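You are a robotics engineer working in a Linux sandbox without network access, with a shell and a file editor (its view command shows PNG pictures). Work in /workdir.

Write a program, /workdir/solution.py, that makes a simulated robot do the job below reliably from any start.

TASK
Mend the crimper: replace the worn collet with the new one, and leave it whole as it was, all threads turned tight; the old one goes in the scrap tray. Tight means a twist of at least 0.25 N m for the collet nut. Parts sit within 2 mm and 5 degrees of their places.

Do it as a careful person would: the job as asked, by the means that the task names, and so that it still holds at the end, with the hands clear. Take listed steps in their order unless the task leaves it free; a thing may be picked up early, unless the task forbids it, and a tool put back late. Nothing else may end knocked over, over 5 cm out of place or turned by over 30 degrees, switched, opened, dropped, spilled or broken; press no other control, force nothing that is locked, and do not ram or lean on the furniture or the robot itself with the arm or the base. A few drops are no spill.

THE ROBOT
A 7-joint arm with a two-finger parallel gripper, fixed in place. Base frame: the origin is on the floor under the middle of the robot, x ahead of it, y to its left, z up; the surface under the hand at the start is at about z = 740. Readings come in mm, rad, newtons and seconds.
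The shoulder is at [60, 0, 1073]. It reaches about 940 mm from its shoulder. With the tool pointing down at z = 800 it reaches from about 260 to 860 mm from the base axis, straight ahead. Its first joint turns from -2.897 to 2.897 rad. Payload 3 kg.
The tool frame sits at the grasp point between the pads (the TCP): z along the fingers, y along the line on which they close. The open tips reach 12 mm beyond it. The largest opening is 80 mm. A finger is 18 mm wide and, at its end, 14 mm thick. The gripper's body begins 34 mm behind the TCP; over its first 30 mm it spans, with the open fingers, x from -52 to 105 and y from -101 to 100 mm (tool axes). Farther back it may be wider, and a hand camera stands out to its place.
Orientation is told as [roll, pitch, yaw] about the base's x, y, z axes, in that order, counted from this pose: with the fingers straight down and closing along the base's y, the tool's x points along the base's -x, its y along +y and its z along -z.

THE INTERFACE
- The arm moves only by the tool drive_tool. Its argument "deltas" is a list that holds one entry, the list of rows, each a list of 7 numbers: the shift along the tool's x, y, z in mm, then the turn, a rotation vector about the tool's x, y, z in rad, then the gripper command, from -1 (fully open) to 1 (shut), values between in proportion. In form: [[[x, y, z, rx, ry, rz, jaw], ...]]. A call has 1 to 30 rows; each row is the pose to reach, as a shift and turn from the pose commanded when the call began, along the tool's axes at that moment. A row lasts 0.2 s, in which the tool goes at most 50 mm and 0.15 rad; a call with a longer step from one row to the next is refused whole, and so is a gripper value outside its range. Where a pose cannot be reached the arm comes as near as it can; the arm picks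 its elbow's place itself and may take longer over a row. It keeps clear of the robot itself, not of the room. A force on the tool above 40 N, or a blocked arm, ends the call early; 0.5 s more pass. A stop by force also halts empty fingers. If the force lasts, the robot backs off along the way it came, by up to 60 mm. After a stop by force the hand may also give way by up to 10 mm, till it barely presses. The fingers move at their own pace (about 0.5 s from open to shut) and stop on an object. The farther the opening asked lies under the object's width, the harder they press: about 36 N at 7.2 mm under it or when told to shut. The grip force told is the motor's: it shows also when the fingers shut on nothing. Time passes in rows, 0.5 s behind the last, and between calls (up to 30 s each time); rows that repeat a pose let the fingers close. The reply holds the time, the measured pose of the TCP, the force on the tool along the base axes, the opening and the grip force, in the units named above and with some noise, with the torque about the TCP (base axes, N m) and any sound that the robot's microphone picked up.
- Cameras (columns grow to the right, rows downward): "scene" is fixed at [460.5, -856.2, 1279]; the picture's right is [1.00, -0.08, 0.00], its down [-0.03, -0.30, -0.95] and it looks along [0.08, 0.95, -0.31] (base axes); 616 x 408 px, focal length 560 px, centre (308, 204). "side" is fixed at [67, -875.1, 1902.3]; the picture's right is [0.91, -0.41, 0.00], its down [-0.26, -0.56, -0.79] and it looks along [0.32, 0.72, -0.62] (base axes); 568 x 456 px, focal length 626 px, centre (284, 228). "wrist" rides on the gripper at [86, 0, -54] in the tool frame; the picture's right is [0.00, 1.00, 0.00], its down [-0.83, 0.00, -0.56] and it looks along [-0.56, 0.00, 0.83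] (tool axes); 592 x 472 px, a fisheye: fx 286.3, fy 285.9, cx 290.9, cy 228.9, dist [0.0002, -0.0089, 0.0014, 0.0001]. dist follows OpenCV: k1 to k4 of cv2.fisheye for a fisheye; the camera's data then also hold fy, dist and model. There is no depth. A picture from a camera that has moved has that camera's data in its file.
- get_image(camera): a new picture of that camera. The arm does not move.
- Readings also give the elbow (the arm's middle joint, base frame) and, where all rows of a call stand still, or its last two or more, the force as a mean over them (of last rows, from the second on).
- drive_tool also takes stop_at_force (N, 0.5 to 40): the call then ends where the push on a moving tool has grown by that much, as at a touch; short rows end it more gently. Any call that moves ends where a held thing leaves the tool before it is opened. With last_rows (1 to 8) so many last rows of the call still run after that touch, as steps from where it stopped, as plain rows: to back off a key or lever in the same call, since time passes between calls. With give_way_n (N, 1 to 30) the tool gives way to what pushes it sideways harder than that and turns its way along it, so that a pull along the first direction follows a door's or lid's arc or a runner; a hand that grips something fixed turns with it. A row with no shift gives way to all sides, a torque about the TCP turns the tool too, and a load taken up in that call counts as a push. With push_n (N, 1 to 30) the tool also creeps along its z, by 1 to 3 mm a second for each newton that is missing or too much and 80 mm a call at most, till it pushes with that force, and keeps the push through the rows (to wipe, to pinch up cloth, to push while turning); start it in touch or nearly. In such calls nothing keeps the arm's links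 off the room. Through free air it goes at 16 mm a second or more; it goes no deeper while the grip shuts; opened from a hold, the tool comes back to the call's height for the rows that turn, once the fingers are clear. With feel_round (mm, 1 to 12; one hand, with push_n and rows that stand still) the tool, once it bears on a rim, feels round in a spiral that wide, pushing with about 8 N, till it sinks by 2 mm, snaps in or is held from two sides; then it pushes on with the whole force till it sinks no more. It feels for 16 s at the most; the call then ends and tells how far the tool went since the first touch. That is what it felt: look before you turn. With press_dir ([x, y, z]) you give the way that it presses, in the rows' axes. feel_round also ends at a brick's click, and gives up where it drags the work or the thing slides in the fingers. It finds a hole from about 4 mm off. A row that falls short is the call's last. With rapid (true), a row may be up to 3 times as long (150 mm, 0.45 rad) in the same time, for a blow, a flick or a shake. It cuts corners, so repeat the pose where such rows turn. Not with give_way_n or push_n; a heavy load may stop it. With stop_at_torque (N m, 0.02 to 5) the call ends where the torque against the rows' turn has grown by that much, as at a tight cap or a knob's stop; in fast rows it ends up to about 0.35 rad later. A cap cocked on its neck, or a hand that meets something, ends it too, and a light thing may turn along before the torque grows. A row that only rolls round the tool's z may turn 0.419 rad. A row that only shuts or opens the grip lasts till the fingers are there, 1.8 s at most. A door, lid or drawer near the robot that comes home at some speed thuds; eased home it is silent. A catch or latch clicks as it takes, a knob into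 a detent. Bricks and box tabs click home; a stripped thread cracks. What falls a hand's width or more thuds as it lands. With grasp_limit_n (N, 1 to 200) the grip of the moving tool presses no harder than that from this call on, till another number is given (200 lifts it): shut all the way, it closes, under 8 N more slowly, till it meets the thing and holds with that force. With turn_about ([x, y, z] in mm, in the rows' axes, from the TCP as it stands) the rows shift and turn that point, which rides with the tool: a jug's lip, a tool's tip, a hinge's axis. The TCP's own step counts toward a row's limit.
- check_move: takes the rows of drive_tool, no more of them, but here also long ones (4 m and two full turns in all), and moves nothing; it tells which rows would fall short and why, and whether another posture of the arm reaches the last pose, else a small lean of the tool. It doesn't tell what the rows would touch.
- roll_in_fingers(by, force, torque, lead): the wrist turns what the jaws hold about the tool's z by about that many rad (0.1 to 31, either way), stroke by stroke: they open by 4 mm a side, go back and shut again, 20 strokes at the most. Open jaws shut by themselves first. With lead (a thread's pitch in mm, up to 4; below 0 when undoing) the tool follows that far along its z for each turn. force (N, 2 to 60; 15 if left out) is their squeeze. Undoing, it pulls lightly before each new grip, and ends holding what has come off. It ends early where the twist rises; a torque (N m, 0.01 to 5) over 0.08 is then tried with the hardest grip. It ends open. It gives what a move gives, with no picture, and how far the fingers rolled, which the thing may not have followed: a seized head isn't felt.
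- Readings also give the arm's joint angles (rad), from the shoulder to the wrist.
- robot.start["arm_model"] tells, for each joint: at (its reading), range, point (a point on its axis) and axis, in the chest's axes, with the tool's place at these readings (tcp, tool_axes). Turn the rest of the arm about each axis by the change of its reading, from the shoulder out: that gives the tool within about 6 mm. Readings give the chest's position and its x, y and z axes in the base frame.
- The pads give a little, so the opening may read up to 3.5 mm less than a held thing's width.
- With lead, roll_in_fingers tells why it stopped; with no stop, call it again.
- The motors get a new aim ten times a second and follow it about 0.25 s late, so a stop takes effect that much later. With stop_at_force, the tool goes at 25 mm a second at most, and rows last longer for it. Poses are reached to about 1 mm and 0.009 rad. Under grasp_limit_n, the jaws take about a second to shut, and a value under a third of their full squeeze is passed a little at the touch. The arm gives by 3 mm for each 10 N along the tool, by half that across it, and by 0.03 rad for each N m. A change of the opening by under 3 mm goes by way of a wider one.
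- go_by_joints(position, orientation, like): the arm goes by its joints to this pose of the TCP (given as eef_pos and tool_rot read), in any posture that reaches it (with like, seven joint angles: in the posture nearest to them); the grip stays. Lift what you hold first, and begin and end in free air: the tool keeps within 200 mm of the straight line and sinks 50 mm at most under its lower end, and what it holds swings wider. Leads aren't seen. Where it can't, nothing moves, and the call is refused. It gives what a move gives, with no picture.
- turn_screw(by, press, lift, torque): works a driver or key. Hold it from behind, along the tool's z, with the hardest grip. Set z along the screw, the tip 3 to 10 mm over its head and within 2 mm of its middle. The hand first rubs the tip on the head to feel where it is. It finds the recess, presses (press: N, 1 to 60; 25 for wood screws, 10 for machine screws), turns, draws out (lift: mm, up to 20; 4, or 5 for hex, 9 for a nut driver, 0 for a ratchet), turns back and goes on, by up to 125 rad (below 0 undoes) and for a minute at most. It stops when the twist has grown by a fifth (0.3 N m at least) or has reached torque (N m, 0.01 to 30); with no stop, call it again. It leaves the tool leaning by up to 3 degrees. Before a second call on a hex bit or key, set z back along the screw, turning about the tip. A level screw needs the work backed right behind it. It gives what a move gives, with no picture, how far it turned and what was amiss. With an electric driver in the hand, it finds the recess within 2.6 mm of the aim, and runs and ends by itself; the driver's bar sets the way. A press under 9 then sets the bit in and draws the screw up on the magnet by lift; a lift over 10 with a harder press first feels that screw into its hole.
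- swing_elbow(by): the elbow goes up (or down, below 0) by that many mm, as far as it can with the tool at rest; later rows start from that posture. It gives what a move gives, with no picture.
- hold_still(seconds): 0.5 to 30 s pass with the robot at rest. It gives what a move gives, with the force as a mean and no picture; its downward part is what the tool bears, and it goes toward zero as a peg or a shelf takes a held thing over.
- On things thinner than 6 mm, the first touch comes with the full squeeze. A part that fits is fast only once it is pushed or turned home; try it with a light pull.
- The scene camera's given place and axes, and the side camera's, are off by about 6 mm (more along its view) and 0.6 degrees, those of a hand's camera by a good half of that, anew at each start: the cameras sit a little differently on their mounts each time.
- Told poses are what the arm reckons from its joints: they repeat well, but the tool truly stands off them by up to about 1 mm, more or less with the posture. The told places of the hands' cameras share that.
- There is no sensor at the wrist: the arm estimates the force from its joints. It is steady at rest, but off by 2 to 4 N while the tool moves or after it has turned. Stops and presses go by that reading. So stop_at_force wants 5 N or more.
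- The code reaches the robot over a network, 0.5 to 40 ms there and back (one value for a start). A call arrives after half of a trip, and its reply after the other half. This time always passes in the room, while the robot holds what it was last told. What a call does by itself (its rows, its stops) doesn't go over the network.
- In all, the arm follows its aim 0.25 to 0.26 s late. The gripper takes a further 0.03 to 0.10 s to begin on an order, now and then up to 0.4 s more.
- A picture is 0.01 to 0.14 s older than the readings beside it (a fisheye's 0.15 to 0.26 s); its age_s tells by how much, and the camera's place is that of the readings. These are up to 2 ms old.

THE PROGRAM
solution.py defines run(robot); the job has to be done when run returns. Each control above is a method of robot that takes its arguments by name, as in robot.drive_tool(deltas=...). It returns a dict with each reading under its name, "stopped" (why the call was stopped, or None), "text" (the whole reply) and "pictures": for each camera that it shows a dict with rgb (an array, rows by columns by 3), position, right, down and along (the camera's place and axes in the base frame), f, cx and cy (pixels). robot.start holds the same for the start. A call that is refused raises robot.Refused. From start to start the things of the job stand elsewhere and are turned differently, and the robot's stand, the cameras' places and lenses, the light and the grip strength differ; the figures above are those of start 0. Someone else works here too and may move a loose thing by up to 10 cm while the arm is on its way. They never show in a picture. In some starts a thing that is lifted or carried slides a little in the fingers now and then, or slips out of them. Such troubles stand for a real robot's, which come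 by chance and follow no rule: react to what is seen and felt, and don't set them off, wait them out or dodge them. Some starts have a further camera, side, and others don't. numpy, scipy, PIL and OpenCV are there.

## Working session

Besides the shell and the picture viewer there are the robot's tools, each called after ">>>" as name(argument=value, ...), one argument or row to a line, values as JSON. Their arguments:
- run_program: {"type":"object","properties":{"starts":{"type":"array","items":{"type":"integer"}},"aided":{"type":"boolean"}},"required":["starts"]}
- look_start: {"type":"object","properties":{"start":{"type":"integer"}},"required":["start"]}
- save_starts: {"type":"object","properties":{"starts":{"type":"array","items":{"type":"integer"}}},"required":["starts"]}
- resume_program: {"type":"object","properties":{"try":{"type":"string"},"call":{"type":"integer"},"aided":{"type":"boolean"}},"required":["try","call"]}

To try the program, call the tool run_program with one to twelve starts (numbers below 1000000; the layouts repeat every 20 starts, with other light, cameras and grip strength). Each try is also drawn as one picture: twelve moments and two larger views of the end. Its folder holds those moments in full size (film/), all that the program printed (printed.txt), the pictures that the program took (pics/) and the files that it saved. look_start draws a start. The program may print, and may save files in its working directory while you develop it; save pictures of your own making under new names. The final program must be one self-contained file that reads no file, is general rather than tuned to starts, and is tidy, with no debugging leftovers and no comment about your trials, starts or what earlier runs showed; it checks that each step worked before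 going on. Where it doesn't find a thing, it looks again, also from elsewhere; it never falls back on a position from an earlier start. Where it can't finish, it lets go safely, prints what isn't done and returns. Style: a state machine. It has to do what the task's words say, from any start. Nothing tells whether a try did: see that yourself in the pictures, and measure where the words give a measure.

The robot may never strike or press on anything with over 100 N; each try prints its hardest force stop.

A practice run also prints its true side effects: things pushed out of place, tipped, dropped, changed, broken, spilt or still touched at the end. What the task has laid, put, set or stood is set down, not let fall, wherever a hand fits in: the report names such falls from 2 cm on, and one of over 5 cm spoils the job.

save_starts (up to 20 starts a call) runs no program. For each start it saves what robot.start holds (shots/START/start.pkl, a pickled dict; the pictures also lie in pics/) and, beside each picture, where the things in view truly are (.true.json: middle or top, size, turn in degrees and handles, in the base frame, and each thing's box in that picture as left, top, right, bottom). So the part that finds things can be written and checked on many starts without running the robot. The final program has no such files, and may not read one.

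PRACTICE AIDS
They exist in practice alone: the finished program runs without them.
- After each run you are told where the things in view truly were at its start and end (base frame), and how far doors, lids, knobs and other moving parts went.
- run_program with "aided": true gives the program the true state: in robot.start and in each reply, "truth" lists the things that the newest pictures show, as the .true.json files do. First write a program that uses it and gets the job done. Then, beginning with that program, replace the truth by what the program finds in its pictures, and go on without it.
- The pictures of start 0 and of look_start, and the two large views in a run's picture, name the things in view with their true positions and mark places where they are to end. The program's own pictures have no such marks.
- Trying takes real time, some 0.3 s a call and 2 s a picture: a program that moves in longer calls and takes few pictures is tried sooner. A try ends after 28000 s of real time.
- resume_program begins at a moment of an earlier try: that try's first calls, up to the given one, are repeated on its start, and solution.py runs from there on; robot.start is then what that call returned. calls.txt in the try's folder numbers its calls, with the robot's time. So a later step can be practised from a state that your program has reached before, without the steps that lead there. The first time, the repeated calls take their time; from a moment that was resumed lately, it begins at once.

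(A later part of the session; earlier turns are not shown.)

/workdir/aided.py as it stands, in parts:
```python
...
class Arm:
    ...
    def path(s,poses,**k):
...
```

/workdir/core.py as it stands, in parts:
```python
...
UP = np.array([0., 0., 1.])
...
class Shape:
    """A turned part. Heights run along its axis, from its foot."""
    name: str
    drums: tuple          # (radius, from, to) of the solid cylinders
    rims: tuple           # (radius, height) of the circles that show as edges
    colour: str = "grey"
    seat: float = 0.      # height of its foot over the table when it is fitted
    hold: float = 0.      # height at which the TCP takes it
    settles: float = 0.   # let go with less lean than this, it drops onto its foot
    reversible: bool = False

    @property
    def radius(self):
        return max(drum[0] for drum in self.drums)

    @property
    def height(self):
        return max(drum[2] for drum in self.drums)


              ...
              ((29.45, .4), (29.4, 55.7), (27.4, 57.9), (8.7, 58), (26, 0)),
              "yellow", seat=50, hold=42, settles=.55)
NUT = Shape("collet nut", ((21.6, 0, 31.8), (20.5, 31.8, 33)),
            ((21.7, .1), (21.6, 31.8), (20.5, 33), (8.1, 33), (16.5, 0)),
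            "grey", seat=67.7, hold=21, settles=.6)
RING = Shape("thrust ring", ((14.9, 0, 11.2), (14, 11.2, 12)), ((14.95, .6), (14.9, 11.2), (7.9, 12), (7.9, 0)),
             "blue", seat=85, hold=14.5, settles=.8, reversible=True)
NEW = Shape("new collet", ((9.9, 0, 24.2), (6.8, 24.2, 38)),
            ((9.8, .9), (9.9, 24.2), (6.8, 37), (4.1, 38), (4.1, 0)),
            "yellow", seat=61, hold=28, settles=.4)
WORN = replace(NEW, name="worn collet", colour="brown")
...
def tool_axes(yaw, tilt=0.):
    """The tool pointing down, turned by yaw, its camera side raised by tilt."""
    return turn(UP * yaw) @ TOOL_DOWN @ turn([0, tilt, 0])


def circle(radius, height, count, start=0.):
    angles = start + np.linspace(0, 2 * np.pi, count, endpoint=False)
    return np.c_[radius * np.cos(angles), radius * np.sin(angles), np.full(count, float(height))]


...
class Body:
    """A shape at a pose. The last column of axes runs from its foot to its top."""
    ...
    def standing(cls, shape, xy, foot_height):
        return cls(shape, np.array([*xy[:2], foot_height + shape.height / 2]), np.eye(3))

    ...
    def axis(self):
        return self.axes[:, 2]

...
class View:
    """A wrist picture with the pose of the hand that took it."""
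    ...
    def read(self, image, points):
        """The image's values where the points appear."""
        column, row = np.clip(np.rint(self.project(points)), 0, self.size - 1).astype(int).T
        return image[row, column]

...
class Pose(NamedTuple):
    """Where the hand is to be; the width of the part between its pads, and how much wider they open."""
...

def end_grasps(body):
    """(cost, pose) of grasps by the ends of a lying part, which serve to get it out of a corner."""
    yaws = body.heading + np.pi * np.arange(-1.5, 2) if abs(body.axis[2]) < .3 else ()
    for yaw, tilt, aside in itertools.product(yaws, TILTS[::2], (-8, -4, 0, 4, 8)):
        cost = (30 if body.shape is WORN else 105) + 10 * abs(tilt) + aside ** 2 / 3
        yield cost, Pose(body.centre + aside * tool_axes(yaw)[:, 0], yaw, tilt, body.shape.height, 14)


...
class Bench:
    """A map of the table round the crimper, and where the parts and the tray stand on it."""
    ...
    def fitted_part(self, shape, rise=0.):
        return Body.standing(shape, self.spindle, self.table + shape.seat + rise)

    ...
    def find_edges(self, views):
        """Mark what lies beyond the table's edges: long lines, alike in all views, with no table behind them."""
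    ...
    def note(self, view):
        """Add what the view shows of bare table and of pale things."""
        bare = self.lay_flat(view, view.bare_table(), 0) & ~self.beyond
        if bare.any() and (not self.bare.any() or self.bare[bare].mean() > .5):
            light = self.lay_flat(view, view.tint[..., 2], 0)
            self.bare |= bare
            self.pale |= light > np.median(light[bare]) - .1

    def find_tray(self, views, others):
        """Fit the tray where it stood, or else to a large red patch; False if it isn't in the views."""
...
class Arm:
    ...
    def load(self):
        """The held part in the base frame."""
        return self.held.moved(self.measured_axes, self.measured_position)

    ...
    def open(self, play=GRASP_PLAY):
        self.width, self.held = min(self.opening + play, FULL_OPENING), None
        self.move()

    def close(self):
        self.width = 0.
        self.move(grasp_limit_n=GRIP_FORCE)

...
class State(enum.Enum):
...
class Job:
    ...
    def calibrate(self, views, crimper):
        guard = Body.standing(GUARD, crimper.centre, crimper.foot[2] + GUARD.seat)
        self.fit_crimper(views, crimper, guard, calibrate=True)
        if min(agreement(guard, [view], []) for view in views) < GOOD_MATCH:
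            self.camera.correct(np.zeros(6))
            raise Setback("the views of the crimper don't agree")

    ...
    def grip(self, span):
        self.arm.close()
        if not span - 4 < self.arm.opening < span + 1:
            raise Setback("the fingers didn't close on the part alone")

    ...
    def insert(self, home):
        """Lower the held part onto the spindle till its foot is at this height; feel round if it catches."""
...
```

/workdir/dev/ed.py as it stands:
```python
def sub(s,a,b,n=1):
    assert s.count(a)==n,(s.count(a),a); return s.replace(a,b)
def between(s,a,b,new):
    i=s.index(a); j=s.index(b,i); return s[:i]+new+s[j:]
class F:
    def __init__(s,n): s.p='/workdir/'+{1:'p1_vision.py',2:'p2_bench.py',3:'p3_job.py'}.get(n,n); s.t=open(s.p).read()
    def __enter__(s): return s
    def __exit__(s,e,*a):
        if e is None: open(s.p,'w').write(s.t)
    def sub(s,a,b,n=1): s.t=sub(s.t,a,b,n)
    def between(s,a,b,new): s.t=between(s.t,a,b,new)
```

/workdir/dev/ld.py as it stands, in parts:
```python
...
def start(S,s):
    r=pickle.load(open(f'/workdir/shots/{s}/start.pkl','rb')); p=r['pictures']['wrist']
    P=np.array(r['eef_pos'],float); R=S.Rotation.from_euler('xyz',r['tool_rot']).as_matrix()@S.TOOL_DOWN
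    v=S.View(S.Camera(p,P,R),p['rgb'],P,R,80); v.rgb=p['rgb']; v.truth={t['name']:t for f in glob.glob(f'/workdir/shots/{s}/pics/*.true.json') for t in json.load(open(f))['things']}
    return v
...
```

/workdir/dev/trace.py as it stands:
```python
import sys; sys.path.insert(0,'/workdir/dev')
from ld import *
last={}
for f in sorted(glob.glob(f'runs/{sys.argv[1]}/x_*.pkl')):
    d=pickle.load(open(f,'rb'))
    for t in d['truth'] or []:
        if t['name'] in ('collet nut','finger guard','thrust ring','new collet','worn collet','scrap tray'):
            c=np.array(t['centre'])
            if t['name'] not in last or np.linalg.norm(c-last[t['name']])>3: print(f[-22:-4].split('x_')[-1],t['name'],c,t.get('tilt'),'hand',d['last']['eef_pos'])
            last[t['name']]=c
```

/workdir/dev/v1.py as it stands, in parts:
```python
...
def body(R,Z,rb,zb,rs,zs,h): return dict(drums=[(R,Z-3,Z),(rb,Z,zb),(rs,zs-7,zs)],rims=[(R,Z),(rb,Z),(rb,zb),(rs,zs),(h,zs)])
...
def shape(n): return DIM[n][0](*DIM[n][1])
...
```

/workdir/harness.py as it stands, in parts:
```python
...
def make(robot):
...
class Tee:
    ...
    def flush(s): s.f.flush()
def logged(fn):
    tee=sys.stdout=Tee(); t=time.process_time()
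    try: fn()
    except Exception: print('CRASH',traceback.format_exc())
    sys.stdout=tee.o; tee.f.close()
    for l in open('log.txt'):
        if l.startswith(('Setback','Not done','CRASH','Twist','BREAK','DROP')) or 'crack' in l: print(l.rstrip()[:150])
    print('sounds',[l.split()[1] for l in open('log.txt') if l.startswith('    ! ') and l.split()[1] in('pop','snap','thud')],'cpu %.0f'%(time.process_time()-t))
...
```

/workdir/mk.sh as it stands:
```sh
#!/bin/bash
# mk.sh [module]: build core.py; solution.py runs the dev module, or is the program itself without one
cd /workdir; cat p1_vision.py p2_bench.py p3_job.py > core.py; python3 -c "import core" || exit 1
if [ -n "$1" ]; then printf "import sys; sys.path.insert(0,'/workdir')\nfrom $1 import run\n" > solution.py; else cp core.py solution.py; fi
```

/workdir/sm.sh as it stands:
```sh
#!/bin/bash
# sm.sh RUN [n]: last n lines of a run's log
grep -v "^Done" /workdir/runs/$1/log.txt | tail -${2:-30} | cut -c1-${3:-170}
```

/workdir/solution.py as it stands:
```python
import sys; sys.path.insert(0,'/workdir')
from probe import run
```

>>> resume_program(
  try="053_start43",
  call=370,
  aided=true,
)

```text
start 43: the program ran to its end; ended at 561 s after 9 calls; force stops 0; side effects: none; picture: runs/054_start43/film.png
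truly, at the start (base frame, mm): new collet middle [739.0, 295.0, 759.0], turned -81.0 degrees; collet nut middle [610.0, 320.0, 824.0], turned -90.0 degrees; finger guard middle [610.0, 320.0, 819.0], turned -90.0 degrees; scrap top [680.0, 475.0, 744.0], turned -90.0 degrees
truly, at the end (base frame, mm): new collet middle [610.0, 320.0, 820.0], turned 102.0 degrees; thrust ring middle [610.0, 320.0, 831.0], turned -86.0 degrees; collet nut middle [605.0, 459.0, 761.0], turned -14.0 degrees; finger guard middle [610.0, 173.0, 769.0], turned -90.0 degrees; worn collet middle [685.0, 477.0, 763.0], turned -89.0 degrees; scrap top [685.0, 476.0, 744.0], turned -90.0 degrees; scrap tray middle [685.0, 476.0, 755.0], turned -90.0 degrees; leaflet middle [913.0, 308.0, 873.0], turned -98.0 degrees; red plug middle [609.0, 32.0, 746.0], turned -90.0 degrees
at [599.2, 446.6, 761.7] [0.002, 0.196, 2.85] F [0.3, -1.0, -0.6] o 46.9 g 0.0 
    [('collet nut', [602.0, 445.0, 761.0], 89, -18.0), ('scrap tray', [682.0, 475.0, 755.0], 0, -89.0)]
    [('collet nut', [602.0, 445.0, 761.0], 89, -18.0), ('scrap tray', [682.0, 475.0, 755.0], 0, -89.0)]
closed [599.2, 446.3, 761.9] [-0.002, 0.199, 2.848] F [-0.2, -1.6, -0.6] o 19.8 g 3.2 
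    [('collet nut', [604.0, 452.0, 762.0], 91, -12.0), ('scrap tray', [684.0, 476.0, 755.0], 0, -89.0)]
    [('collet nut', [604.0, 452.0, 762.0], 91, -12.0), ('scrap tray', [684.0, 476.0, 755.0], 0, -89.0)]
opened [599.1, 446.3, 761.7] [-0.002, 0.199, 2.848] F [0.1, -0.8, -0.2] o 38.0 g 0.0 
    [('collet nut', [605.0, 459.0, 761.0], 89, -14.0), ('scrap tray', [685.0, 476.0, 755.0], 0, -90.0)]
    [('collet nut', [605.0, 459.0, 761.0], 89, -14.0), ('scrap tray', [685.0, 476.0, 755.0], 0, -90.0)]
```

>>> resume_program(
  try="053_start43",
  call=410,
  aided=true,
)

```text
start 43: the program ran to its end; ended at 628 s after 9 calls; force stops 1, the hardest at 40 N; side effects: none; picture: runs/055_start43/film.png
truly, at the start (base frame, mm): new collet middle [739.0, 295.0, 759.0], turned -81.0 degrees; collet nut middle [610.0, 320.0, 824.0], turned -90.0 degrees; finger guard middle [610.0, 320.0, 819.0], turned -90.0 degrees; scrap top [680.0, 475.0, 744.0], turned -90.0 degrees
truly, at the end (base frame, mm): new collet middle [610.0, 320.0, 820.0], turned 102.0 degrees; thrust ring middle [610.0, 320.0, 831.0], turned -86.0 degrees; collet nut middle [592.0, 520.0, 761.0], turned 15.0 degrees; finger guard middle [610.0, 173.0, 769.0], turned -90.0 degrees; worn collet middle [686.0, 477.0, 763.0], turned -89.0 degrees; scrap top [685.0, 476.0, 744.0], turned -89.0 degrees; scrap tray middle [685.0, 476.0, 755.0], turned -89.0 degrees; leaflet middle [913.0, 308.0, 873.0], turned -98.0 degrees; lever arch binder middle [866.0, 787.0, 1000.0], turned -90.0 degrees
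at [593.7, 512.6, 761.8] [0.003, 0.004, 0.263] F [1.4, 1.6, 0.8] o 46.9 g 0.0 
    [('collet nut', [594.0, 513.0, 762.0], 90, 16.0), ('scrap tray', [685.0, 476.0, 755.0], 0, -89.0)]
    [('collet nut', [594.0, 513.0, 762.0], 90, 16.0), ('scrap tray', [685.0, 476.0, 755.0], 0, -89.0)]
closed [593.7, 512.7, 762.2] [-0.002, 0.0, 0.262] F [1.7, 1.8, 0.7] o 19.8 g 2.7 
    [('collet nut', [592.0, 519.0, 761.0], 90, 15.0), ('scrap tray', [685.0, 476.0, 755.0], 0, -89.0)]
    [('collet nut', [592.0, 519.0, 761.0], 90, 15.0), ('scrap tray', [685.0, 476.0, 755.0], 0, -89.0)]
opened [593.9, 512.6, 762.4] [-0.002, 0.0, 0.262] F [0.7, 2.0, 0.0] o 37.7 g 0.1 
    [('collet nut', [592.0, 520.0, 761.0], 90, 15.0), ('scrap tray', [685.0, 476.0, 755.0], 0, -89.0)]
    [('collet nut', [592.0, 520.0, 761.0], 90, 15.0), ('scrap tray', [685.0, 476.0, 755.0], 0, -89.0)]
```

```bash
cd /workdir; sed -n '/^class Camera/,/def shows/p' core.py | head -110; sed -n '/^def hand_points/,/^def /p' core.py; sed -n '/^def upright_tilt/,/^def /p' core.py
```

```text
class Camera:
    """The wrist camera: its lens, its place on the hand and its colour cast."""

    def __init__(self, picture, position, axes):
        self.focus = np.array([picture["f"], picture["fy"]])
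        self.middle = np.array([picture["cx"], picture["cy"]])
        self.distortion = np.array([*picture["dist"][::-1], 1.])
        self.told_place = (np.array(picture["position"]) - position) @ axes
        self.told_axes = np.array([picture[key] for key in ("right", "down", "along")]) @ axes
        self.cast = np.zeros(3, np.float32)
        self.correct(np.zeros(6))

    def correct(self, error):
        self.place = self.told_place + error[:3]
        self.axes = turn(error[3:]) @ self.told_axes


class View:
    """A wrist picture with the pose of the hand that took it."""

    def __init__(self, camera, rgb, position, axes, opening):
        self.camera, self.position, self.axes, self.opening = camera, position, axes, opening
        rgb = rgb.astype(np.float32)
        self.size = np.array(rgb.shape[1::-1])
        self.image = cv2.GaussianBlur(np.sqrt(rgb + 6), (0, 0), .7)
        red, green, blue = cv2.split(np.log(cv2.GaussianBlur(rgb, (0, 0), 1.2) + 8))
        self.tint = cv2.merge([red - green, (red + green) / 2 - blue, (red + green + blue) / 3])
        soft = cv2.GaussianBlur(self.image, (0, 0), .7)
        dx, dy = cv2.Sobel(soft, -1, 1, 0) / 8, cv2.Sobel(soft, -1, 0, 1) / 8
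        xx, yy, xy = (dx * dx).sum(2), (dy * dy).sum(2), (dx * dy).sum(2)
        self.steepness = np.sqrt(xx + yy)
        # Edge directions as doubled angles, so that the sign of the contrast drops out.
        self.edges = cv2.merge([xx - yy, 2 * xy]) / (xx + yy + .15 ** 2)[..., None]
        self.soft_edges = cv2.GaussianBlur(self.edges, (0, 0), 1.5)

    @property
    def eye(self):
        return self.position + self.axes @ self.camera.place

    def project(self, points):
        ray = (points - self.eye) @ (self.axes @ self.camera.axes.T)
        off_axis = np.hypot(ray[..., 0], ray[..., 1]) + 1e-9
        angle = np.arctan2(off_axis, ray[..., 2])
        bent = angle * np.polyval(self.camera.distortion, angle ** 2)
        return ray[..., :2] * (bent / off_axis)[..., None] * self.camera.focus + self.camera.middle

    def read(self, image, points):
        """The image's values where the points appear."""
        column, row = np.clip(np.rint(self.project(points)), 0, self.size - 1).astype(int).T
        return image[row, column]

    def shows(self, points, bodies=()):
def hand_points(position, axes, *openings):
    """Points on hand and wrist. The fingers may come closer to things than the rest."""
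    finger = np.vstack([FINGER + [0, opening / 2, 0] for opening in openings])
    fingers = np.vstack([finger, finger * [1, -1, 1]]) @ axes.T + 5 * UP
    return np.vstack([HAND @ axes.T + position, fingers + position, WRIST + wrist_centre(position, axes)])


def yaw_limits(position):
def upright_tilt(held):
    """The tilt of the hand at which a part, given in the tool's frame, stands upright."""
    return np.arctan2(held.axis[0], -held.axis[2])


def in_tool_frame(body, position, axes):
```

```bash
cd /workdir; python - <<'E'
import sys; sys.path.insert(0,'dev')
from ed import *
with F(1) as f:
    f.sub('''    settles: float = 0.   # let go with less lean than this, it drops onto its foot
''','''    settles: float = 0.   # let go with less lean than this, it drops onto its foot
    bore: float = 0.      # radius of the opening in its foot
''')
    f.sub('seat=50, hold=42, settles=.55)','seat=50, hold=42, settles=.55, bore=26)')
    f.sub('hold=21, settles=.6)','hold=21, settles=.6, bore=16.5)')
    f.sub('settles=.8, reversible=True)','settles=.8, bore=7.9, reversible=True)')
    f.sub('hold=28, settles=.4)','hold=28, settles=.4, bore=4.1)')
for n in (1,2,3):
    if 'def end_grasps' in F(n).t:
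        with F(n) as f:
            f.sub('''    yaws = body.heading + np.pi * np.arange(-1.5, 2) if abs(body.axis[2]) < .3 else ()
''','''    yaws = body.heading + np.pi * np.arange(-1.5, 2) if abs(body.axis[2]) < .3 else ()
    rim = body.centre + body.shape.bore * UP      # any lower, a pad would sink into the bore
''')
            f.sub('Pose(body.centre + aside * tool_axes(yaw)[:, 0], yaw','Pose(rim + aside * tool_axes(yaw)[:, 0], yaw')
with F(3) as f:
    f.sub('''        self.arm.close()
        if not span - 4 < self.arm.opening < span + 1:
            raise Setback''','''        arm, width = self.arm, self.arm.width
        arm.close()
        if not span - 4 < arm.opening < span + 1:
            arm.open(width - arm.opening)
            raise Setback''')
E
cat > replay.py <<'E'
"""dev only: rebuilds the job's map from an unaided run's pictures, then goes on from a step (replay.json)"""
import sys; sys.path.insert(0,'/workdir')
import json, glob, numpy as np, cv2, core as S, harness as H
def run(robot):
    c=json.load(open('/workdir/replay.json'))
    if 'wrist' not in (robot.start.get('pictures') or {}):
        robot.start['pictures']=robot.get_image(camera='wrist')['pictures']
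    job,spy=H.make(robot); cam=job.camera
    fs=sorted(glob.glob(f"/workdir/runs/{c['run']}/pics/*_wrist.png"),key=lambda f:int(f.split('/')[-1].split('_')[0]))[1:]
    def view(f):
        j=json.load(open(f[:-3]+'json')); A=np.array([j[k] for k in('right','down','along')])
        axes=(np.linalg.inv(A)@cam.told_axes); u,_,v=np.linalg.svd(axes); axes=u@v
        return S.View(cam,cv2.imread(f)[:,:,::-1],np.array(j['position'])-axes@cam.told_place,axes,80.)
    views=[view(f) for f in fs[2:10]]
    crimper=S.Body.standing(S.CRIMPER,np.array([*c['spindle'],0.]),740.)
    near=view(fs[1]); cam.cast[:2]=np.median(near.read(near.tint,S.circle(120,0,60)+crimper.foot),axis=0)[:2]
    job.calibrate(views,crimper); job.bench=b=S.Bench(crimper); b.find_edges(views)
    for v in views: b.note(v)
    b.find_tray(views[:5],[crimper,b.fitted_part(S.GUARD)])
    for f in fs[10:c['pics']]: b.note(view(f))
    for n in c['fitted']: b.parts[getattr(S,n)]=b.fitted_part(getattr(S,n)); job.placed.add(getattr(S,n))
    for n,xy in c['standing'].items(): b.parts[getattr(S,n)]=S.Body.standing(getattr(S,n),np.array([*xy,0.]),b.table+4*(n=='WORN'))
    if 'WORN' in c['standing']: job.placed.add(S.WORN)
    ks=list(job.steps); job.steps={k:job.steps[k] for k in ks[ks.index(S.State[c['first']]):ks.index(S.State[c.get('last','CHECK')])+1]}
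    H.logged(job.run); sys.stdout.flush()
E
n=$(awk '$1<=342 && /get_image/' runs/053_start43/calls.txt | wc -l); echo $n
echo "{\"run\":\"053_start43\",\"spindle\":[610,320],\"pics\":$n,\"fitted\":[\"NEW\",\"RING\"],\"standing\":{\"GUARD\":[610,173],\"WORN\":[681,476]},\"first\":\"FIT_NUT\"}" > replay.json; ./mk.sh replay; diff core.py dev/final_a.py
```

```text
50
67d66
<     bore: float = 0.      # radius of the opening in its foot
83c82
<               "yellow", seat=50, hold=42, settles=.55, bore=26)
---
>               "yellow", seat=50, hold=42, settles=.55)
86c85
<             "grey", seat=67.7, hold=21, settles=.6, bore=16.5)
---
>             "grey", seat=67.7, hold=21, settles=.6)
88c87
<              "blue", seat=85, hold=14.5, settles=.8, bore=7.9, reversible=True)
---
>              "blue", seat=85, hold=14.5, settles=.8, reversible=True)
91c90
<             "yellow", seat=61, hold=28, settles=.4, bore=4.1)
---
>             "yellow", seat=61, hold=28, settles=.4)
568d566
<     rim = body.centre + body.shape.bore * UP      # any lower, a pad would sink into the bore
571c569
<         yield cost, Pose(rim + aside * tool_axes(yaw)[:, 0], yaw, tilt, body.shape.height, 14)
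---
>         yield cost, Pose(body.centre + aside * tool_axes(yaw)[:, 0], yaw, tilt, body.shape.height, 14)
1432,1435c1430,1431
<         arm, width = self.arm, self.arm.width
<         arm.close()
<         if not span - 4 < arm.opening < span + 1:
<             arm.open(width - arm.opening)
---
>         self.arm.close()
>         if not span - 4 < self.arm.opening < span + 1:
```

>>> resume_program(
  try="053_start43",
  call=343,
  aided=true,
)

```text
start 43: the program ran to its end; ended at 911 s after 179 calls; force stops 0; side effects: none; picture: runs/056_start43/film.png
truly, at the start (base frame, mm): new collet middle [739.0, 295.0, 759.0], turned -81.0 degrees; collet nut middle [610.0, 320.0, 824.0], turned -90.0 degrees; finger guard middle [610.0, 320.0, 819.0], turned -90.0 degrees; scrap top [680.0, 475.0, 744.0], turned -90.0 degrees
truly, at the end (base frame, mm): new collet middle [610.0, 320.0, 820.0], turned 101.0 degrees; collet nut middle [610.0, 320.0, 824.0], turned 146.0 degrees; finger guard middle [610.0, 320.0, 819.0], turned -90.0 degrees; worn collet middle [684.0, 476.0, 763.0], turned -89.0 degrees; scrap top [683.0, 475.0, 744.0], turned -89.0 degrees; scrap tray middle [683.0, 475.0, 755.0], turned -89.0 degrees; red plug middle [609.0, 32.0, 746.0], turned -90.0 degrees; red air hose middle [493.0, -10.0, 743.0]; leaflet middle [913.0, 308.0, 873.0], turned -98.0 degrees
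  calibrated [610.27 320.13 740.97] [-3.41 -2.9   3.88]
Twist on the collet nut: 0.47 N m
sounds ['snap'] cpu 27
```

```bash
cd /workdir; ./sm.sh 056_start43 60 190; python - <<'E'
import sys,glob,pickle
for run in sorted(glob.glob('runs/0[45]*')):
    fs=sorted(glob.glob(run+'/x_*.pkl'))
    if not fs: continue
    out=[]
    for f in fs[-8:]:
        d=pickle.load(open(f,'rb'))
        for t in d['truth'] or []:
            if t['name']=='collet nut': out.append((t['centre'][2],t['yaw']))
    if out and out[-1][0]>820: print(run[5:],out[-1],end='; ')
E
```

```text
  #2 candidates [('0.61', [603.0, 445.0, 763.0]), ('0.53', [602.0, 441.0, 764.0]), ('0.53', [602.0, 441.0, 764.0])]
  #5 inspect [602.8  445.32 763.43] [-0.29 -0.96  0.01] True
  #5 search collet nut [601.25 445.98 762.94] [-0.3  -0.95  0.02] err [-0.75  0.98  1.94] true tilt 89
  #5 locate collet nut [601.25 445.98 762.94] lean 1.55 0.70 err [-0.75  0.98  1.94] true tilt 89
  #6 locate collet nut [601.34 445.96 762.94] lean 1.55 0.71 err [-0.66  0.96  1.94] true tilt 89
  #7 locate collet nut [602.81 445.61 762.94] lean 1.55 0.59 err [0.81 0.61 1.94] true tilt 89
    take [10.61  0.   13.65] [-0. -1. -0.] o 32.9 yaw -0.30 tilt -0.60
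  #8 hold [11.79  0.01 16.07] 2.613 0.73 err [0.81 0.61 1.79] true tilt 90
    touch True foot [522.18 206.77 762.97] lean 1.58 yaw -0.80 tilt 0.00 t 610.7
  #9 locate collet nut [510.85 194.75 762.57] lean 1.57 0.77 err [ 0.85 -0.25  1.57] true tilt 90
    take [-3.63  0.    1.92] [ 0.9  -0.   -0.44] o 42.8 yaw 0.77 tilt -0.45
  #10 hold [-3.71 -0.08  1.9 ] 1.116 0.89 err [-0.03  0.36  1.01] true tilt 12
    touch True foot [508.48 195.57 745.29] lean 0.21 yaw 2.80 tilt 0.90 t 648.4
  #11 locate collet nut [518.39 191.91 757.47] lean 0.00 0.75 err [1.39 0.91 1.47] true tilt 0
    take [-0.08  0.    4.72] [-0.  0. -1.] o 42.6 yaw -0.00 tilt 0.00
  #12 hold [-0.1   0.01  4.71] -0.004 0.85 err [1.12 0.04 1.09] true tilt 0
    touch True foot [610.82 320.6  814.49] lean 0.00 yaw 0.00 tilt -0.00 t 681.3
  #13 locate collet nut [610.32 320.68 831.52] lean 0.00 0.79 err [0.32 0.68 1.52] true tilt 0
    roll 17.802 None [610.4, 320.4, 831.2] [-0.001, 0.0, -1.845] 
    roll 4.66 the twist at the wrist rose to the torque asked for [610.0, 320.7, 831.8] [0.002, 0.0, -0.601] 
Twist on the collet nut: 0.47 N m
  #14 locate collet nut [610.31 320.53 825.97] lean 0.00 0.79 err [0.31 0.53 1.97] true tilt 0
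  #15 locate finger guard [611.35 174.05 769.97] lean 0.00 0.73 err [1.35 1.05 0.97] true tilt 0
    take [ 0.35  0.   13.23] [-0. -0. -1.] o 58.2 yaw -0.00 tilt 0.00
  #16 hold [ 0.12  0.07 13.2 ] -0.000 0.82 err [1.18 0.14 0.5 ] true tilt 0
    ! snap stopped in row 30: the force on the tool changed by as much as was asked; the commanded po [611.3, 320.6, 833.3] o 58.2 t 888.0
    touch True foot [611.17 320.51 791.1 ] lean 0.00 yaw 0.00 tilt -0.00 t 888.0
  #17 locate finger guard [610.98 320.64 819.97] lean 0.00 0.78 err [0.98 0.64 0.97] true tilt 0
  #18 candidates [('0.66', [685.0, 477.0, 763.0]), ('0.66', [685.0, 477.0, 763.0]), ('0.66', [685.0, 477.0, 763.0])]
  #18 tray holds True err [ 1.35  1.13 -0.12] true tilt 0
  #19 locate finger guard [611.07 320.41 819.97] lean 0.00 0.82 err [1.07 0.41 0.97] true tilt 0
040_start1 (824.0, 81.0); 040_start17 (824.0, 99.0); 040_start2 (824.0, 3.0); 040_start5 (824.0, 11.0); 040_start7 (824.0, 16.0); 044_start1 (824.0, 19.0); 044_start10 (824.0, 18.0); 044_start12 (824.0, 83.0); 044_start17 (824.0, 14.0); 044_start4 (824.0, 20.0); 044_start7 (824.0, -1.0); 048_start0 (824.0, 10.0); 048_start11 (824.0, 23.0); 048_start2 (824.0, -20.0); 048_start5 (824.0, 23.0); 048_start6 (824.0, 6.0); 049_start14 (824.0, 8.0); 049_start16 (824.0, 20.0); 049_start18 (824.0, 19.0); 049_start3 (824.0, 157.0); 049_start8 (824.0, 18.0); 049_start9 (824.0, 7.0); 051_start0 (824.0, 10.0); 051_start14 (824.0, 8.0); 051_start18 (824.0, 14.0); 051_start19 (824.0, 17.0); 051_start2 (824.0, 5.0); 051_start4 (824.0, 10.0); 051_start7 (824.0, 1.0); 051_start8 (824.0, 21.0); 056_start43 (824.0, 146.0); 
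```

```bash
cd /workdir; cat drop.json; echo '{"seed":71,"max":3,"each":2,"p":{"collet nut":0.8,"finger guard":0.3,"thrust ring":0.2,"new collet":0.2,"worn collet":0.2}}' > drop.json; ./mk.sh droptest
```

```text
{"seed":11,"max":2,"each":1,"p":{"worn collet":0.4,"new collet":0.4,"collet nut":0.35,"thrust ring":0.35,"finger guard":0.3}}
```

>>> run_program(
  starts=[0,1,2,3,5,6,8,9,12,15],
  aided=true,
)

```text
start 0: the program ran to its end; ended at 890 s after 538 calls; force stops 0; side effects: none; picture: runs/057_start0/film.png
truly, at the start (base frame, mm): new collet middle [517.0, 241.0, 759.0], turned 42.0 degrees; collet nut middle [610.0, 320.0, 824.0], turned -90.0 degrees; finger guard middle [610.0, 320.0, 819.0], turned -90.0 degrees; scrap top [643.0, 145.0, 744.0], turned 95.0 degrees; scrap tray middle [643.0, 145.0, 755.0], turned 95.0 degrees
truly, at the end (base frame, mm): new collet middle [610.0, 320.0, 820.0], turned 39.0 degrees; collet nut middle [610.0, 320.0, 824.0], turned 76.0 degrees; finger guard middle [610.0, 320.0, 819.0], turned -90.0 degrees; worn collet middle [645.0, 144.0, 763.0], turned -113.0 degrees; scrap top [643.0, 145.0, 744.0], turned 95.0 degrees; scrap tray middle [643.0, 145.0, 755.0], turned 95.0 degrees; red plug middle [609.0, 32.0, 746.0], turned -90.0 degrees; leaflet middle [870.0, 232.0, 873.0], turned -80.0 degrees; red air hose middle [493.0, -10.0, 743.0]
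DROP collet nut [508.6 319.9 885.4]
Setback (take off the collet nut): the collet nut slipped out of the fingers
Setback (take off the collet nut): the collet nut slipped out of the fingers
DROP collet nut [473.7 366.9 833.4]
Setback (take off the collet nut): the collet nut slipped out of the fingers
DROP new collet [585.9 300.3 866.9]
Setback (fit the new collet): the new collet slipped out of the fingers
Twist on the collet nut: 0.29 N m
Twist on the collet nut: 0.48 N m
sounds ['pop', 'thud', 'snap'] cpu 108

start 1: the program ran to its end; ended at 720 s after 423 calls; force stops 0; side effects: none; picture: runs/057_start1/film.png
truly, at the start (base frame, mm): new collet middle [549.0, 162.0, 759.0], turned -130.0 degrees; collet nut middle [510.0, 270.0, 824.0], turned -90.0 degrees; finger guard middle [510.0, 270.0, 819.0], turned -90.0 degrees; worn collet middle [510.0, 270.0, 820.0], turned -90.0 degrees; scrap top [580.0, 425.0, 744.0], turned -90.0 degrees
truly, at the end (base frame, mm): new collet middle [510.0, 270.0, 820.0], turned -107.0 degrees; collet nut middle [510.0, 270.0, 824.0], turned -92.0 degrees; finger guard middle [510.0, 270.0, 819.0], turned -44.0 degrees; worn collet middle [582.0, 427.0, 763.0], turned -90.0 degrees; scrap top [581.0, 425.0, 744.0], turned -90.0 degrees; scrap tray middle [581.0, 425.0, 755.0], turned -90.0 degrees; red plug middle [509.0, -18.0, 746.0], turned -90.0 degrees; red air hose middle [393.0, -60.0, 743.0]; leaflet middle [806.0, 194.0, 873.0], turned -90.0 degrees
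DROP collet nut [572.9 218.9 884.9]
Setback (take off the collet nut): the collet nut slipped out of the fingers
DROP collet nut [510.6 269.7 885. ]
Setback (screw the collet nut on and tighten it): the collet nut slipped out of the fingers
Twist on the collet nut: 0.36 N m
sounds ['pop', 'snap'] cpu 72

start 2: the program ran to its end; ended at 766 s after 467 calls; force stops 0; side effects: none; picture: runs/057_start2/film.png
truly, at the start (base frame, mm): new collet middle [702.0, 270.0, 759.0], turned 87.0 degrees; collet nut middle [560.0, 370.0, 824.0], turned -90.0 degrees; finger guard middle [560.0, 370.0, 819.0], turned -90.0 degrees; worn collet middle [560.0, 370.0, 820.0], turned -90.0 degrees; scrap top [584.0, 217.0, 744.0], turned 10.0 degrees
truly, at the end (base frame, mm): new collet middle [560.0, 370.0, 820.0], turned 80.0 degrees; collet nut middle [560.0, 370.0, 824.0], turned 162.0 degrees; finger guard middle [560.0, 370.0, 819.0], turned -90.0 degrees; worn collet middle [586.0, 218.0, 763.0], turned -90.0 degrees; scrap top [584.0, 217.0, 744.0], turned 10.0 degrees; scrap tray middle [584.0, 217.0, 755.0], turned 10.0 degrees; red plug middle [559.0, 82.0, 746.0], turned -90.0 degrees; red air hose middle [443.0, 40.0, 743.0]; leaflet middle [853.0, 317.0, 873.0], turned -96.0 degrees
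DROP collet nut [509.5 389.3 885.7]
Setback (take off the collet nut): the collet nut slipped out of the fingers
DROP collet nut [458.6 407.7 885.9]
Setback (take off the collet nut): the collet nut slipped out of the fingers
DROP thrust ring [484.6 420.5 879.7]
Setback (take off the thrust ring): the thrust ring slipped out of the fingers
Setback (fit the new collet): the new collet has slid in the fingers
Twist on the collet nut: 0.49 N m
sounds ['pop', 'snap'] cpu 76

start 3: the program ran to its end; ended at 633 s after 384 calls; force stops 0; side effects: none; picture: runs/057_start3/film.png
truly, at the start (base frame, mm): new collet middle [739.0, 295.0, 759.0], turned -81.0 degrees; collet nut middle [610.0, 320.0, 824.0], turned -90.0 degrees; finger guard middle [610.0, 320.0, 819.0], turned -90.0 degrees; scrap top [680.0, 475.0, 744.0], turned -90.0 degrees
truly, at the end (base frame, mm): new collet middle [610.0, 320.0, 820.0], turned -104.0 degrees; collet nut middle [610.0, 320.0, 824.0], turned -28.0 degrees; finger guard middle [610.0, 320.0, 819.0], turned -89.0 degrees; worn collet middle [682.0, 477.0, 763.0], turned -90.0 degrees; scrap top [680.0, 475.0, 744.0], turned -90.0 degrees; scrap tray middle [680.0, 475.0, 755.0], turned -90.0 degrees; red plug middle [609.0, 32.0, 746.0], turned -90.0 degrees; red air hose middle [493.0, -10.0, 743.0]; leaflet middle [913.0, 308.0, 873.0], turned -98.0 degrees
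DROP finger guard [609.1 232.9 909.1]
Setback (take off the finger guard): the finger guard slipped out of the fingers
DROP collet nut [534.5 226.8 886.6]
Setback (take off the collet nut): the collet nut slipped out of the fingers
DROP thrust ring [482.6 321.  881.4]
Setback (take off the thrust ring): the thrust ring slipped out of the fingers
Twist on the collet nut: 0.46 N m
sounds ['pop', 'thud', 'snap'] cpu 51

start 5: the program ran to its end; ended at 616 s after 352 calls; force stops 0; side effects: none; picture: runs/057_start5/film.png
truly, at the start (base frame, mm): new collet middle [681.0, 55.0, 759.0], turned 170.0 degrees; collet nut middle [660.0, 170.0, 824.0], turned -90.0 degrees; finger guard middle [660.0, 170.0, 819.0], turned -90.0 degrees; scrap top [730.0, 325.0, 744.0], turned -90.0 degrees; red air hose middle [543.0, -160.0, 743.0]; green air hose middle [543.0, -300.0, 743.0]; red plug middle [659.0, -118.0, 746.0], turned -90.0 degrees; red plug middle [659.0, -202.0, 746.0], turned -90.0 degrees
truly, at the end (base frame, mm): new collet middle [660.0, 170.0, 820.0], turned -156.0 degrees; collet nut middle [660.0, 170.0, 824.0], turned 45.0 degrees; finger guard middle [660.0, 170.0, 819.0], turned -90.0 degrees; worn collet middle [731.0, 327.0, 763.0], turned -90.0 degrees; scrap top [730.0, 325.0, 744.0], turned -90.0 degrees; scrap tray middle [730.0, 325.0, 755.0], turned -90.0 degrees; red plug middle [659.0, -118.0, 746.0], turned -90.0 degrees; red air hose middle [543.0, -160.0, 743.0]; leaflet middle [939.0, 91.0, 873.0], turned -89.0 degrees
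Twist on the collet nut: 0.33 N m
sounds ['pop', 'snap'] cpu 41

start 6: the program ran to its end; ended at 959 s after 593 calls; force stops 0; side effects: none; picture: runs/057_start6/film.png
truly, at the start (base frame, mm): new collet middle [363.0, 389.0, 759.0], turned -66.0 degrees; collet nut middle [510.0, 320.0, 824.0], turned -90.0 degrees; finger guard middle [510.0, 320.0, 819.0], turned -90.0 degrees; scrap top [580.0, 475.0, 744.0], turned -90.0 degrees; scrap tray middle [580.0, 475.0, 755.0], turned -90.0 degrees
truly, at the end (base frame, mm): new collet middle [510.0, 320.0, 820.0], turned -65.0 degrees; collet nut middle [510.0, 320.0, 824.0], turned 117.0 degrees; finger guard middle [510.0, 320.0, 819.0], turned -89.0 degrees; worn collet middle [575.0, 482.0, 763.0], turned -96.0 degrees; scrap top [580.0, 475.0, 744.0], turned -90.0 degrees; scrap tray middle [580.0, 475.0, 755.0], turned -90.0 degrees; red plug middle [509.0, 32.0, 746.0], turned -90.0 degrees; red air hose middle [393.0, -10.0, 743.0]; leaflet middle [799.0, 329.0, 873.0], turned -88.0 degrees
DROP collet nut [469.1 275.3 885.7]
Setback (take off the collet nut): the collet nut slipped out of the fingers
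Setback (take off the thrust ring): the thrust ring slipped out of the fingers
DROP new collet [445.6 351.5 867.8]
Setback (fit the new collet): the new collet slipped out of the fingers
Setback (screw the collet nut on and tighten it): the collet nut slipped out of the fingers
Setback (screw the collet nut on and tighten it): the collet nut slipped out of the fingers
DROP collet nut [407.3 364.1 836.5]
Setback (screw the collet nut on and tighten it): the collet nut slipped out of the fingers
Twist on the collet nut: 0.52 N m
sounds ['pop', 'thud', 'snap'] cpu 127

start 8: the program ran to its end; ended at 2042 s after 1066 calls; force stops 0; side effects: ch nut on the floor; picture: runs/057_start8/film.png
truly, at the start (base frame, mm): new collet middle [509.0, -7.0, 759.0], turned -118.0 degrees; collet nut middle [510.0, 170.0, 824.0], turned -90.0 degrees; finger guard middle [510.0, 170.0, 819.0], turned -90.0 degrees; scrap top [580.0, 325.0, 744.0], turned -90.0 degrees; red air hose middle [393.0, -160.0, 743.0]; red plug middle [509.0, -118.0, 746.0], turned -90.0 degrees; red plug middle [509.0, -202.0, 746.0], turned -90.0 degrees; green plug middle [509.0, -258.0, 746.0], turned -90.0 degrees; green air hose middle [393.0, -300.0, 743.0]
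truly, at the end (base frame, mm): new collet middle [509.0, -7.0, 759.0], turned -118.0 degrees; thrust ring middle [510.0, 170.0, 831.0], turned -90.0 degrees; finger guard middle [420.0, 29.0, 769.0], turned -90.0 degrees; worn collet middle [510.0, 170.0, 820.0], turned -90.0 degrees; scrap top [580.0, 325.0, 744.0], turned -90.0 degrees; scrap tray middle [580.0, 325.0, 755.0], turned -90.0 degrees; leaflet middle [781.0, 86.0, 873.0], turned -88.0 degrees; red plug middle [509.0, -118.0, 746.0], turned -90.0 degrees; red air hose middle [393.0, -160.0, 743.0]
DROP collet nut [556.   88.5 885.7]
Setback (take off the collet nut): the collet nut slipped out of the fingers
Setback (take off the collet nut): the collet nut slipped out of the fingers
Setback (take off the collet nut): the collet nut wasn't found
Setback (take off the collet nut): the collet nut wasn't found
Setback (take off the collet nut): the collet nut wasn't found
Setback (take off the collet nut): the collet nut wasn't found
Setback (take off the collet nut): the collet nut wasn't found
Setback (take off the collet nut): the collet nut wasn't found
Not done: take off the collet nut; take off the thrust ring; put the worn collet in the scrap tray; fit the new collet; fit the thrust ring; screw the
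sounds ['pop', 'thud'] cpu 379

start 9: the program ran to its end; ended at 856 s after 581 calls; force stops 0; side effects: ch ring on the floor; picture: runs/057_start9/film.png
truly, at the start (base frame, mm): new collet middle [681.0, 278.0, 759.0], turned 56.0 degrees; collet nut middle [610.0, 370.0, 824.0], turned -90.0 degrees; finger guard middle [610.0, 370.0, 819.0], turned -90.0 degrees; scrap top [680.0, 525.0, 744.0], turned -90.0 degrees; red plug middle [609.0, -2.0, 746.0], turned -90.0 degrees; green plug middle [609.0, -58.0, 746.0], turned -90.0 degrees; red air hose middle [493.0, 40.0, 743.0]; green air hose middle [493.0, -100.0, 743.0]; red plug middle [609.0, 82.0, 746.0], turned -90.0 degrees; green plug middle [609.0, -142.0, 746.0], turned -90.0 degrees
truly, at the end (base frame, mm): new collet middle [610.0, 370.0, 820.0], turned 56.0 degrees; thrust ring middle [-33.0, 326.0, 6.0], turned -40.0 degrees; collet nut middle [499.0, 220.0, 756.0], turned 175.0 degrees; finger guard middle [607.0, 224.0, 769.0], turned -90.0 degrees; worn collet middle [685.0, 527.0, 763.0], turned -67.0 degrees; scrap top [680.0, 525.0, 744.0], turned -90.0 degrees; scrap tray middle [680.0, 525.0, 755.0], turned -90.0 degrees
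DROP collet nut [556.9 307.6 885.2]
Setback (take off the collet nut): the collet nut slipped out of the fingers
DROP thrust ring [610.7 368.8 878.7]
Setback (fit the thrust ring): the thrust ring slipped out of the fingers
Setback (fit the thrust ring): the thrust ring wasn't found
Setback (fit the thrust ring): the thrust ring wasn't found
Setback (fit the thrust ring): the thrust ring wasn't found
Setback (fit the thrust ring): the thrust ring wasn't found
Setback (fit the thrust ring): the thrust ring wasn't found
Setback (fit the thrust ring): the thrust ring wasn't found
Setback (fit the thrust ring): the thrust ring wasn't found
Not done: fit the thrust ring; screw the collet nut on and tighten it; fit the finger guard; check the finished job
sounds ['pop', 'thud', 'thud'] cpu 107

start 12: the program ran to its end; ended at 809 s after 502 calls; force stops 0; side effects: none; picture: runs/057_start12/film.png
truly, at the start (base frame, mm): new collet middle [697.0, 66.0, 759.0], turned 153.0 degrees; collet nut middle [610.0, 270.0, 824.0], turned -90.0 degrees; finger guard middle [610.0, 270.0, 819.0], turned -90.0 degrees; scrap top [680.0, 425.0, 744.0], turned -90.0 degrees; red air hose middle [493.0, -60.0, 743.0]; red plug middle [609.0, -18.0, 746.0], turned -90.0 degrees; red plug middle [609.0, -102.0, 746.0], turned -90.0 degrees; green plug middle [609.0, -158.0, 746.0], turned -90.0 degrees; green air hose middle [493.0, -200.0, 743.0]
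truly, at the end (base frame, mm): new collet middle [610.0, 270.0, 820.0], turned -149.0 degrees; collet nut middle [610.0, 270.0, 824.0], turned -68.0 degrees; finger guard middle [610.0, 270.0, 819.0], turned -90.0 degrees; worn collet middle [683.0, 427.0, 763.0], turned -90.0 degrees; scrap top [680.0, 425.0, 744.0], turned -90.0 degrees; scrap tray middle [680.0, 425.0, 755.0], turned -90.0 degrees; red plug middle [609.0, -18.0, 746.0], turned -90.0 degrees; red air hose middle [493.0, -60.0, 743.0]; leaflet middle [903.0, 268.0, 873.0], turned -82.0 degrees
DROP collet nut [682.1 188.8 885.2]
Setback (take off the collet nut): the collet nut slipped out of the fingers
DROP collet nut [713.1 109.6 886.3]
Setback (take off the collet nut): the collet nut slipped out of the fingers
DROP thrust ring [707.2 194.2 878.3]
Setback (take off the thrust ring): the thrust ring slipped out of the fingers
Setback (fit the thrust ring): the thrust ring slipped out of the fingers
Twist on the collet nut: 0.49 N m
sounds ['pop', 'thud', 'snap'] cpu 79

start 15: the program ran to its end; ended at 2256 s after 1192 calls; force stops 0; side effects: ch nut on the floor; picture: runs/057_start15/film.png
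truly, at the start (base frame, mm): new collet middle [725.0, 127.0, 759.0], turned -105.0 degrees; collet nut middle [610.0, 170.0, 824.0], turned -90.0 degrees; finger guard middle [610.0, 170.0, 819.0], turned -90.0 degrees; scrap top [680.0, 325.0, 744.0], turned -90.0 degrees; scrap tray middle [680.0, 325.0, 755.0], turned -90.0 degrees
truly, at the end (base frame, mm): new collet middle [610.0, 170.0, 820.0], turned -166.0 degrees; thrust ring middle [609.0, 170.0, 831.0], turned -90.0 degrees; finger guard middle [589.0, 23.0, 769.0], turned -90.0 degrees; worn collet middle [680.0, 326.0, 763.0], turned -90.0 degrees; scrap top [681.0, 326.0, 744.0], turned -90.0 degrees; scrap tray middle [681.0, 326.0, 755.0], turned -90.0 degrees; leaflet middle [868.0, 129.0, 873.0], turned -92.0 degrees; lever arch binder middle [866.0, 637.0, 1000.0], turned -90.0 degrees
DROP new collet [610.1 169.8 868.3]
Setback (fit the new collet): the new collet slipped out of the fingers
DROP collet nut [564.9 216.3 884.8]
Setback (screw the collet nut on and tighten it): the collet nut slipped out of the fingers
DROP collet nut [609.8 170.1 885.9]
Setback (screw the collet nut on and tighten it): the collet nut slipped out of the fingers
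Setback (screw the collet nut on and tighten it): the collet nut wasn't found
Setback (screw the collet nut on and tighten it): the collet nut wasn't found
Setback (screw the collet nut on and tighten it): the collet nut wasn't found
Setback (screw the collet nut on and tighten it): the collet nut wasn't found
Setback (screw the collet nut on and tighten it): the collet nut wasn't found
Setback (screw the collet nut on and tighten it): the collet nut wasn't found
Not done: screw the collet nut on and tighten it; fit the finger guard; check the finished job
sounds ['pop', 'thud', 'thud'] cpu 384
```

```bash
cd /workdir; for s in 8 15 9; do echo "=== $s"; grep -v "^Done" runs/057_start$s/log.txt | awk '/^DROP/{p=1} p{print; if(/wasn.t found/){exit}}' | grep -v "candidates\|inspect" | tail -22 | cut -c1-175; python dev/trace.py 057_start$s | tail -6; done
```

```text
=== 8
DROP collet nut [556.   88.5 885.7]
Setback (take off the collet nut): the collet nut slipped out of the fingers
  #19 search collet nut [651.39  88.3  760.74] [ 0.31 -0.95  0.01] err [-0.61 -0.7  -0.26] true tilt 90
  #19 locate collet nut [651.39  88.3  760.74] lean 1.56 0.73 err [-0.61 -0.7  -0.26] true tilt 90
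  #20 locate collet nut [651.39  88.38 760.74] lean 1.56 0.71 err [-0.61 -0.62 -0.26] true tilt 90
    take [ 9.17  0.   12.94] [-0. -1. -0.] o 32.8 yaw 0.32 tilt -0.60
    ! thud  [404.8, 284.0, 900.9] o 0.0 t 224.8
Setback (take off the collet nut): the collet nut slipped out of the fingers
    ! thud, thud  [404.8, 283.9, 901.0] o 17.9 t 225.9
  #21 locate new collet [508.12  -7.3  758.88] lean 0.00 0.73 err [-0.88 -0.3  -0.12] true tilt 0
  #22 locate finger guard [419.32  28.54 768.88] lean 0.00 0.83 err [-0.68 -0.46 -0.12] true tilt 0
Setback (take off the collet nut): the collet nut wasn't found
003_survey collet nut [510. 170. 824.] 0 hand [376.8, 169.8, 1000.4]
005_survey thrust ring [510. 170. 831.] 0 hand [506.8, 169.9, 920.3]
012_set_down finger guard [420.  29. 833.] 0 hand [419.5, 29.4, 846.0]
013_confirm finger guard [420.  29. 769.] 0 hand [419.1, 28.8, 831.3]
015_lookouts collet nut [652.  89. 761.] 90 hand [556.2, 88.4, 910.4]
038_inspect collet nut [368. 422.  21.] 90 hand [442.6, 412.8, 839.4]
=== 15
    touch True foot [609.74 170.14 800.55] lean 0.00 yaw 0.00 tilt 0.00 t 407.6
  #35 locate new collet [608.97 170.08 819.54] lean 0.00 0.56 err [-1.03  0.08 -0.46] true tilt 0
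  #36 locate thrust ring [481.4  176.76 745.54] lean 0.00 0.87 err [-0.6   0.76 -0.46] true tilt 0
    take [0.27 0.   8.16] [ 0. -0. -1.] o 29.3 yaw -0.00 tilt 0.00
  #37 hold [-0.48 -0.01  8.15] 0.003 0.76 err [ 0.55  0.57 -0.55] true tilt 0
    touch True foot [609.87 170.05 824.45] lean 0.00 yaw 0.00 tilt 0.00 t 436.1
  #38 locate thrust ring [609.09 170.14 830.54] lean 0.00 0.87 err [ 0.09  0.14 -0.46] true tilt 0
  #39 locate collet nut [496.45 284.47 756.04] lean 0.00 0.81 err [0.45 0.47 0.04] true tilt 0
  #40 locate collet nut [496.78 284.43 756.04] lean 0.00 0.79 err [0.78 0.43 0.04] true tilt 0
    take [0.41 0.   3.96] [ 0. -0. -1.] o 42.6 yaw -0.00 tilt 0.00
    ! thud  [564.9, 216.3, 884.8] o 56.6 t 459.8
DROP collet nut [564.9 216.3 884.8]
Setback (screw the collet nut on and tighten it): the collet nut slipped out of the fingers
  #45 search collet nut [497.97 283.03 756.03] [ 0. -0.  1.] err [-0.03  0.03  0.03] true tilt 0
  #45 locate collet nut [497.97 283.03 756.03] lean 0.00 0.78 err [-0.03  0.03  0.03] true tilt 0
  #46 locate collet nut [498.02 283.03 756.03] lean 0.00 0.79 err [0.02 0.03 0.03] true tilt 0
    take [0.17 0.   5.17] [ 0.  0. -1.] o 42.6 yaw -0.00 tilt 0.00
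DROP collet nut [609.8 170.1 885.9]
    ! thud, thud  [610.4, 170.1, 916.6] o 0.0 t 511.6
Setback (screw the collet nut on and tighten it): the collet nut slipped out of the fingers
  #47 locate finger guard [589.16  23.24 768.54] lean 0.00 0.85 err [ 0.16  0.24 -0.46] true tilt 0
Setback (screw the collet nut on and tighten it): the collet nut wasn't found
033_confirm new collet [498.   9. 759.] 0 hand [499.0, 8.5, 817.4]
034_insert new collet [611. 171. 859.] 0 hand [610.7, 171.0, 866.9]
035_confirm new collet [610. 170. 820.] 0 hand [610.0, 170.4, 878.6]
037_insert thrust ring [610. 170. 871.] 0 hand [610.1, 170.6, 878.6]
038_confirm thrust ring [609. 170. 831.] 0 hand [610.3, 170.2, 888.9]
049_lookouts collet nut [-363. 1529.   22.] 90 hand [588.0, 23.5, 909.9]
=== 9
  #21 locate thrust ring [609.77 369.51 830.9 ] lean 0.00 0.91 err [-0.23 -0.49 -0.1 ] true tilt 0
    take [0.27 0.   8.4 ] [-0. -0. -1.] o 29.1 yaw 0.00 tilt 0.00
  #22 hold [-0.08 -0.13  8.39] -0.004 0.80 err [ 0.22 -0.86  0.41] true tilt 0
    touch True foot [481.92 368.92 740.11] lean 0.00 yaw -0.00 tilt -0.00 t 235.7
  #23 locate thrust ring [481.51 369.16 745.9 ] lean 0.00 0.87 err [-0.49 -0.84 -0.1 ] true tilt 0
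  #24 locate worn collet [609.52 369.3  819.9 ] lean 0.00 0.64 err [-0.48 -0.7  -0.1 ] true tilt 0
    take [0.42 0.   9.3 ] [-0. -0. -1.] o 18.9 yaw 0.00 tilt 0.00
  #25 hold [ 0.18 -0.09  9.3 ] -0.004 0.65 err [-0.4  -1.47  0.05] true tilt 11
    touch True foot [685.17 526.6  745.32] lean 0.20 yaw 0.40 tilt -0.20 t 267.4
  #26 tray holds True err [ 0.12 -0.63 -0.47] true tilt 0
  #27 locate new collet [680.9  277.51 758.9 ] lean 0.00 0.82 err [-0.1  -0.49 -0.1 ] true tilt 0
    take [-0.21  0.    8.8 ] [ 0.  0. -1.] o 18.9 yaw -0.00 tilt 0.00
  #28 hold [-0.02 -0.1   8.81] 0.000 0.64 err [-0.28 -0.6   0.19] true tilt 0
    touch True foot [609.88 369.4  801.09] lean 0.00 yaw 0.00 tilt 0.00 t 298.6
  #29 locate new collet [609.93 369.22 819.9 ] lean 0.00 0.54 err [-0.07 -0.78 -0.1 ] true tilt 0
  #30 locate thrust ring [481.29 369.14 745.9 ] lean 0.00 0.89 err [-0.71 -0.86 -0.1 ] true tilt 0
    take [0.63 0.   8.3 ] [-0.  0. -1.] o 29.1 yaw -0.00 tilt 0.00
    ! thud, thud  [610.7, 368.8, 878.7] o 43.2 t 319.5
DROP thrust ring [610.7 368.8 878.7]
    ! thud  [610.7, 369.1, 909.1] o 0.0 t 322.2
Setback (fit the thrust ring): the thrust ring slipped out of the fingers
Setback (fit the thrust ring): the thrust ring wasn't found
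023_confirm thrust ring [482. 370. 746.] 0 hand [482.1, 368.4, 810.4]
025_set_down worn collet [682. 527. 824.] 11 hand [680.0, 525.0, 833.2]
6_tray_holds_scrap worn collet [685. 527. 763.] 0 hand [642.0, 493.2, 849.8]
028_insert new collet [610. 369. 859.] 0 hand [609.7, 368.5, 868.0]
029_confirm new collet [610. 370. 820.] 0 hand [609.9, 369.2, 878.5]
033_lookouts thrust ring [-33. 326.   6.] 0 hand [499.7, 369.2, 909.3]
```

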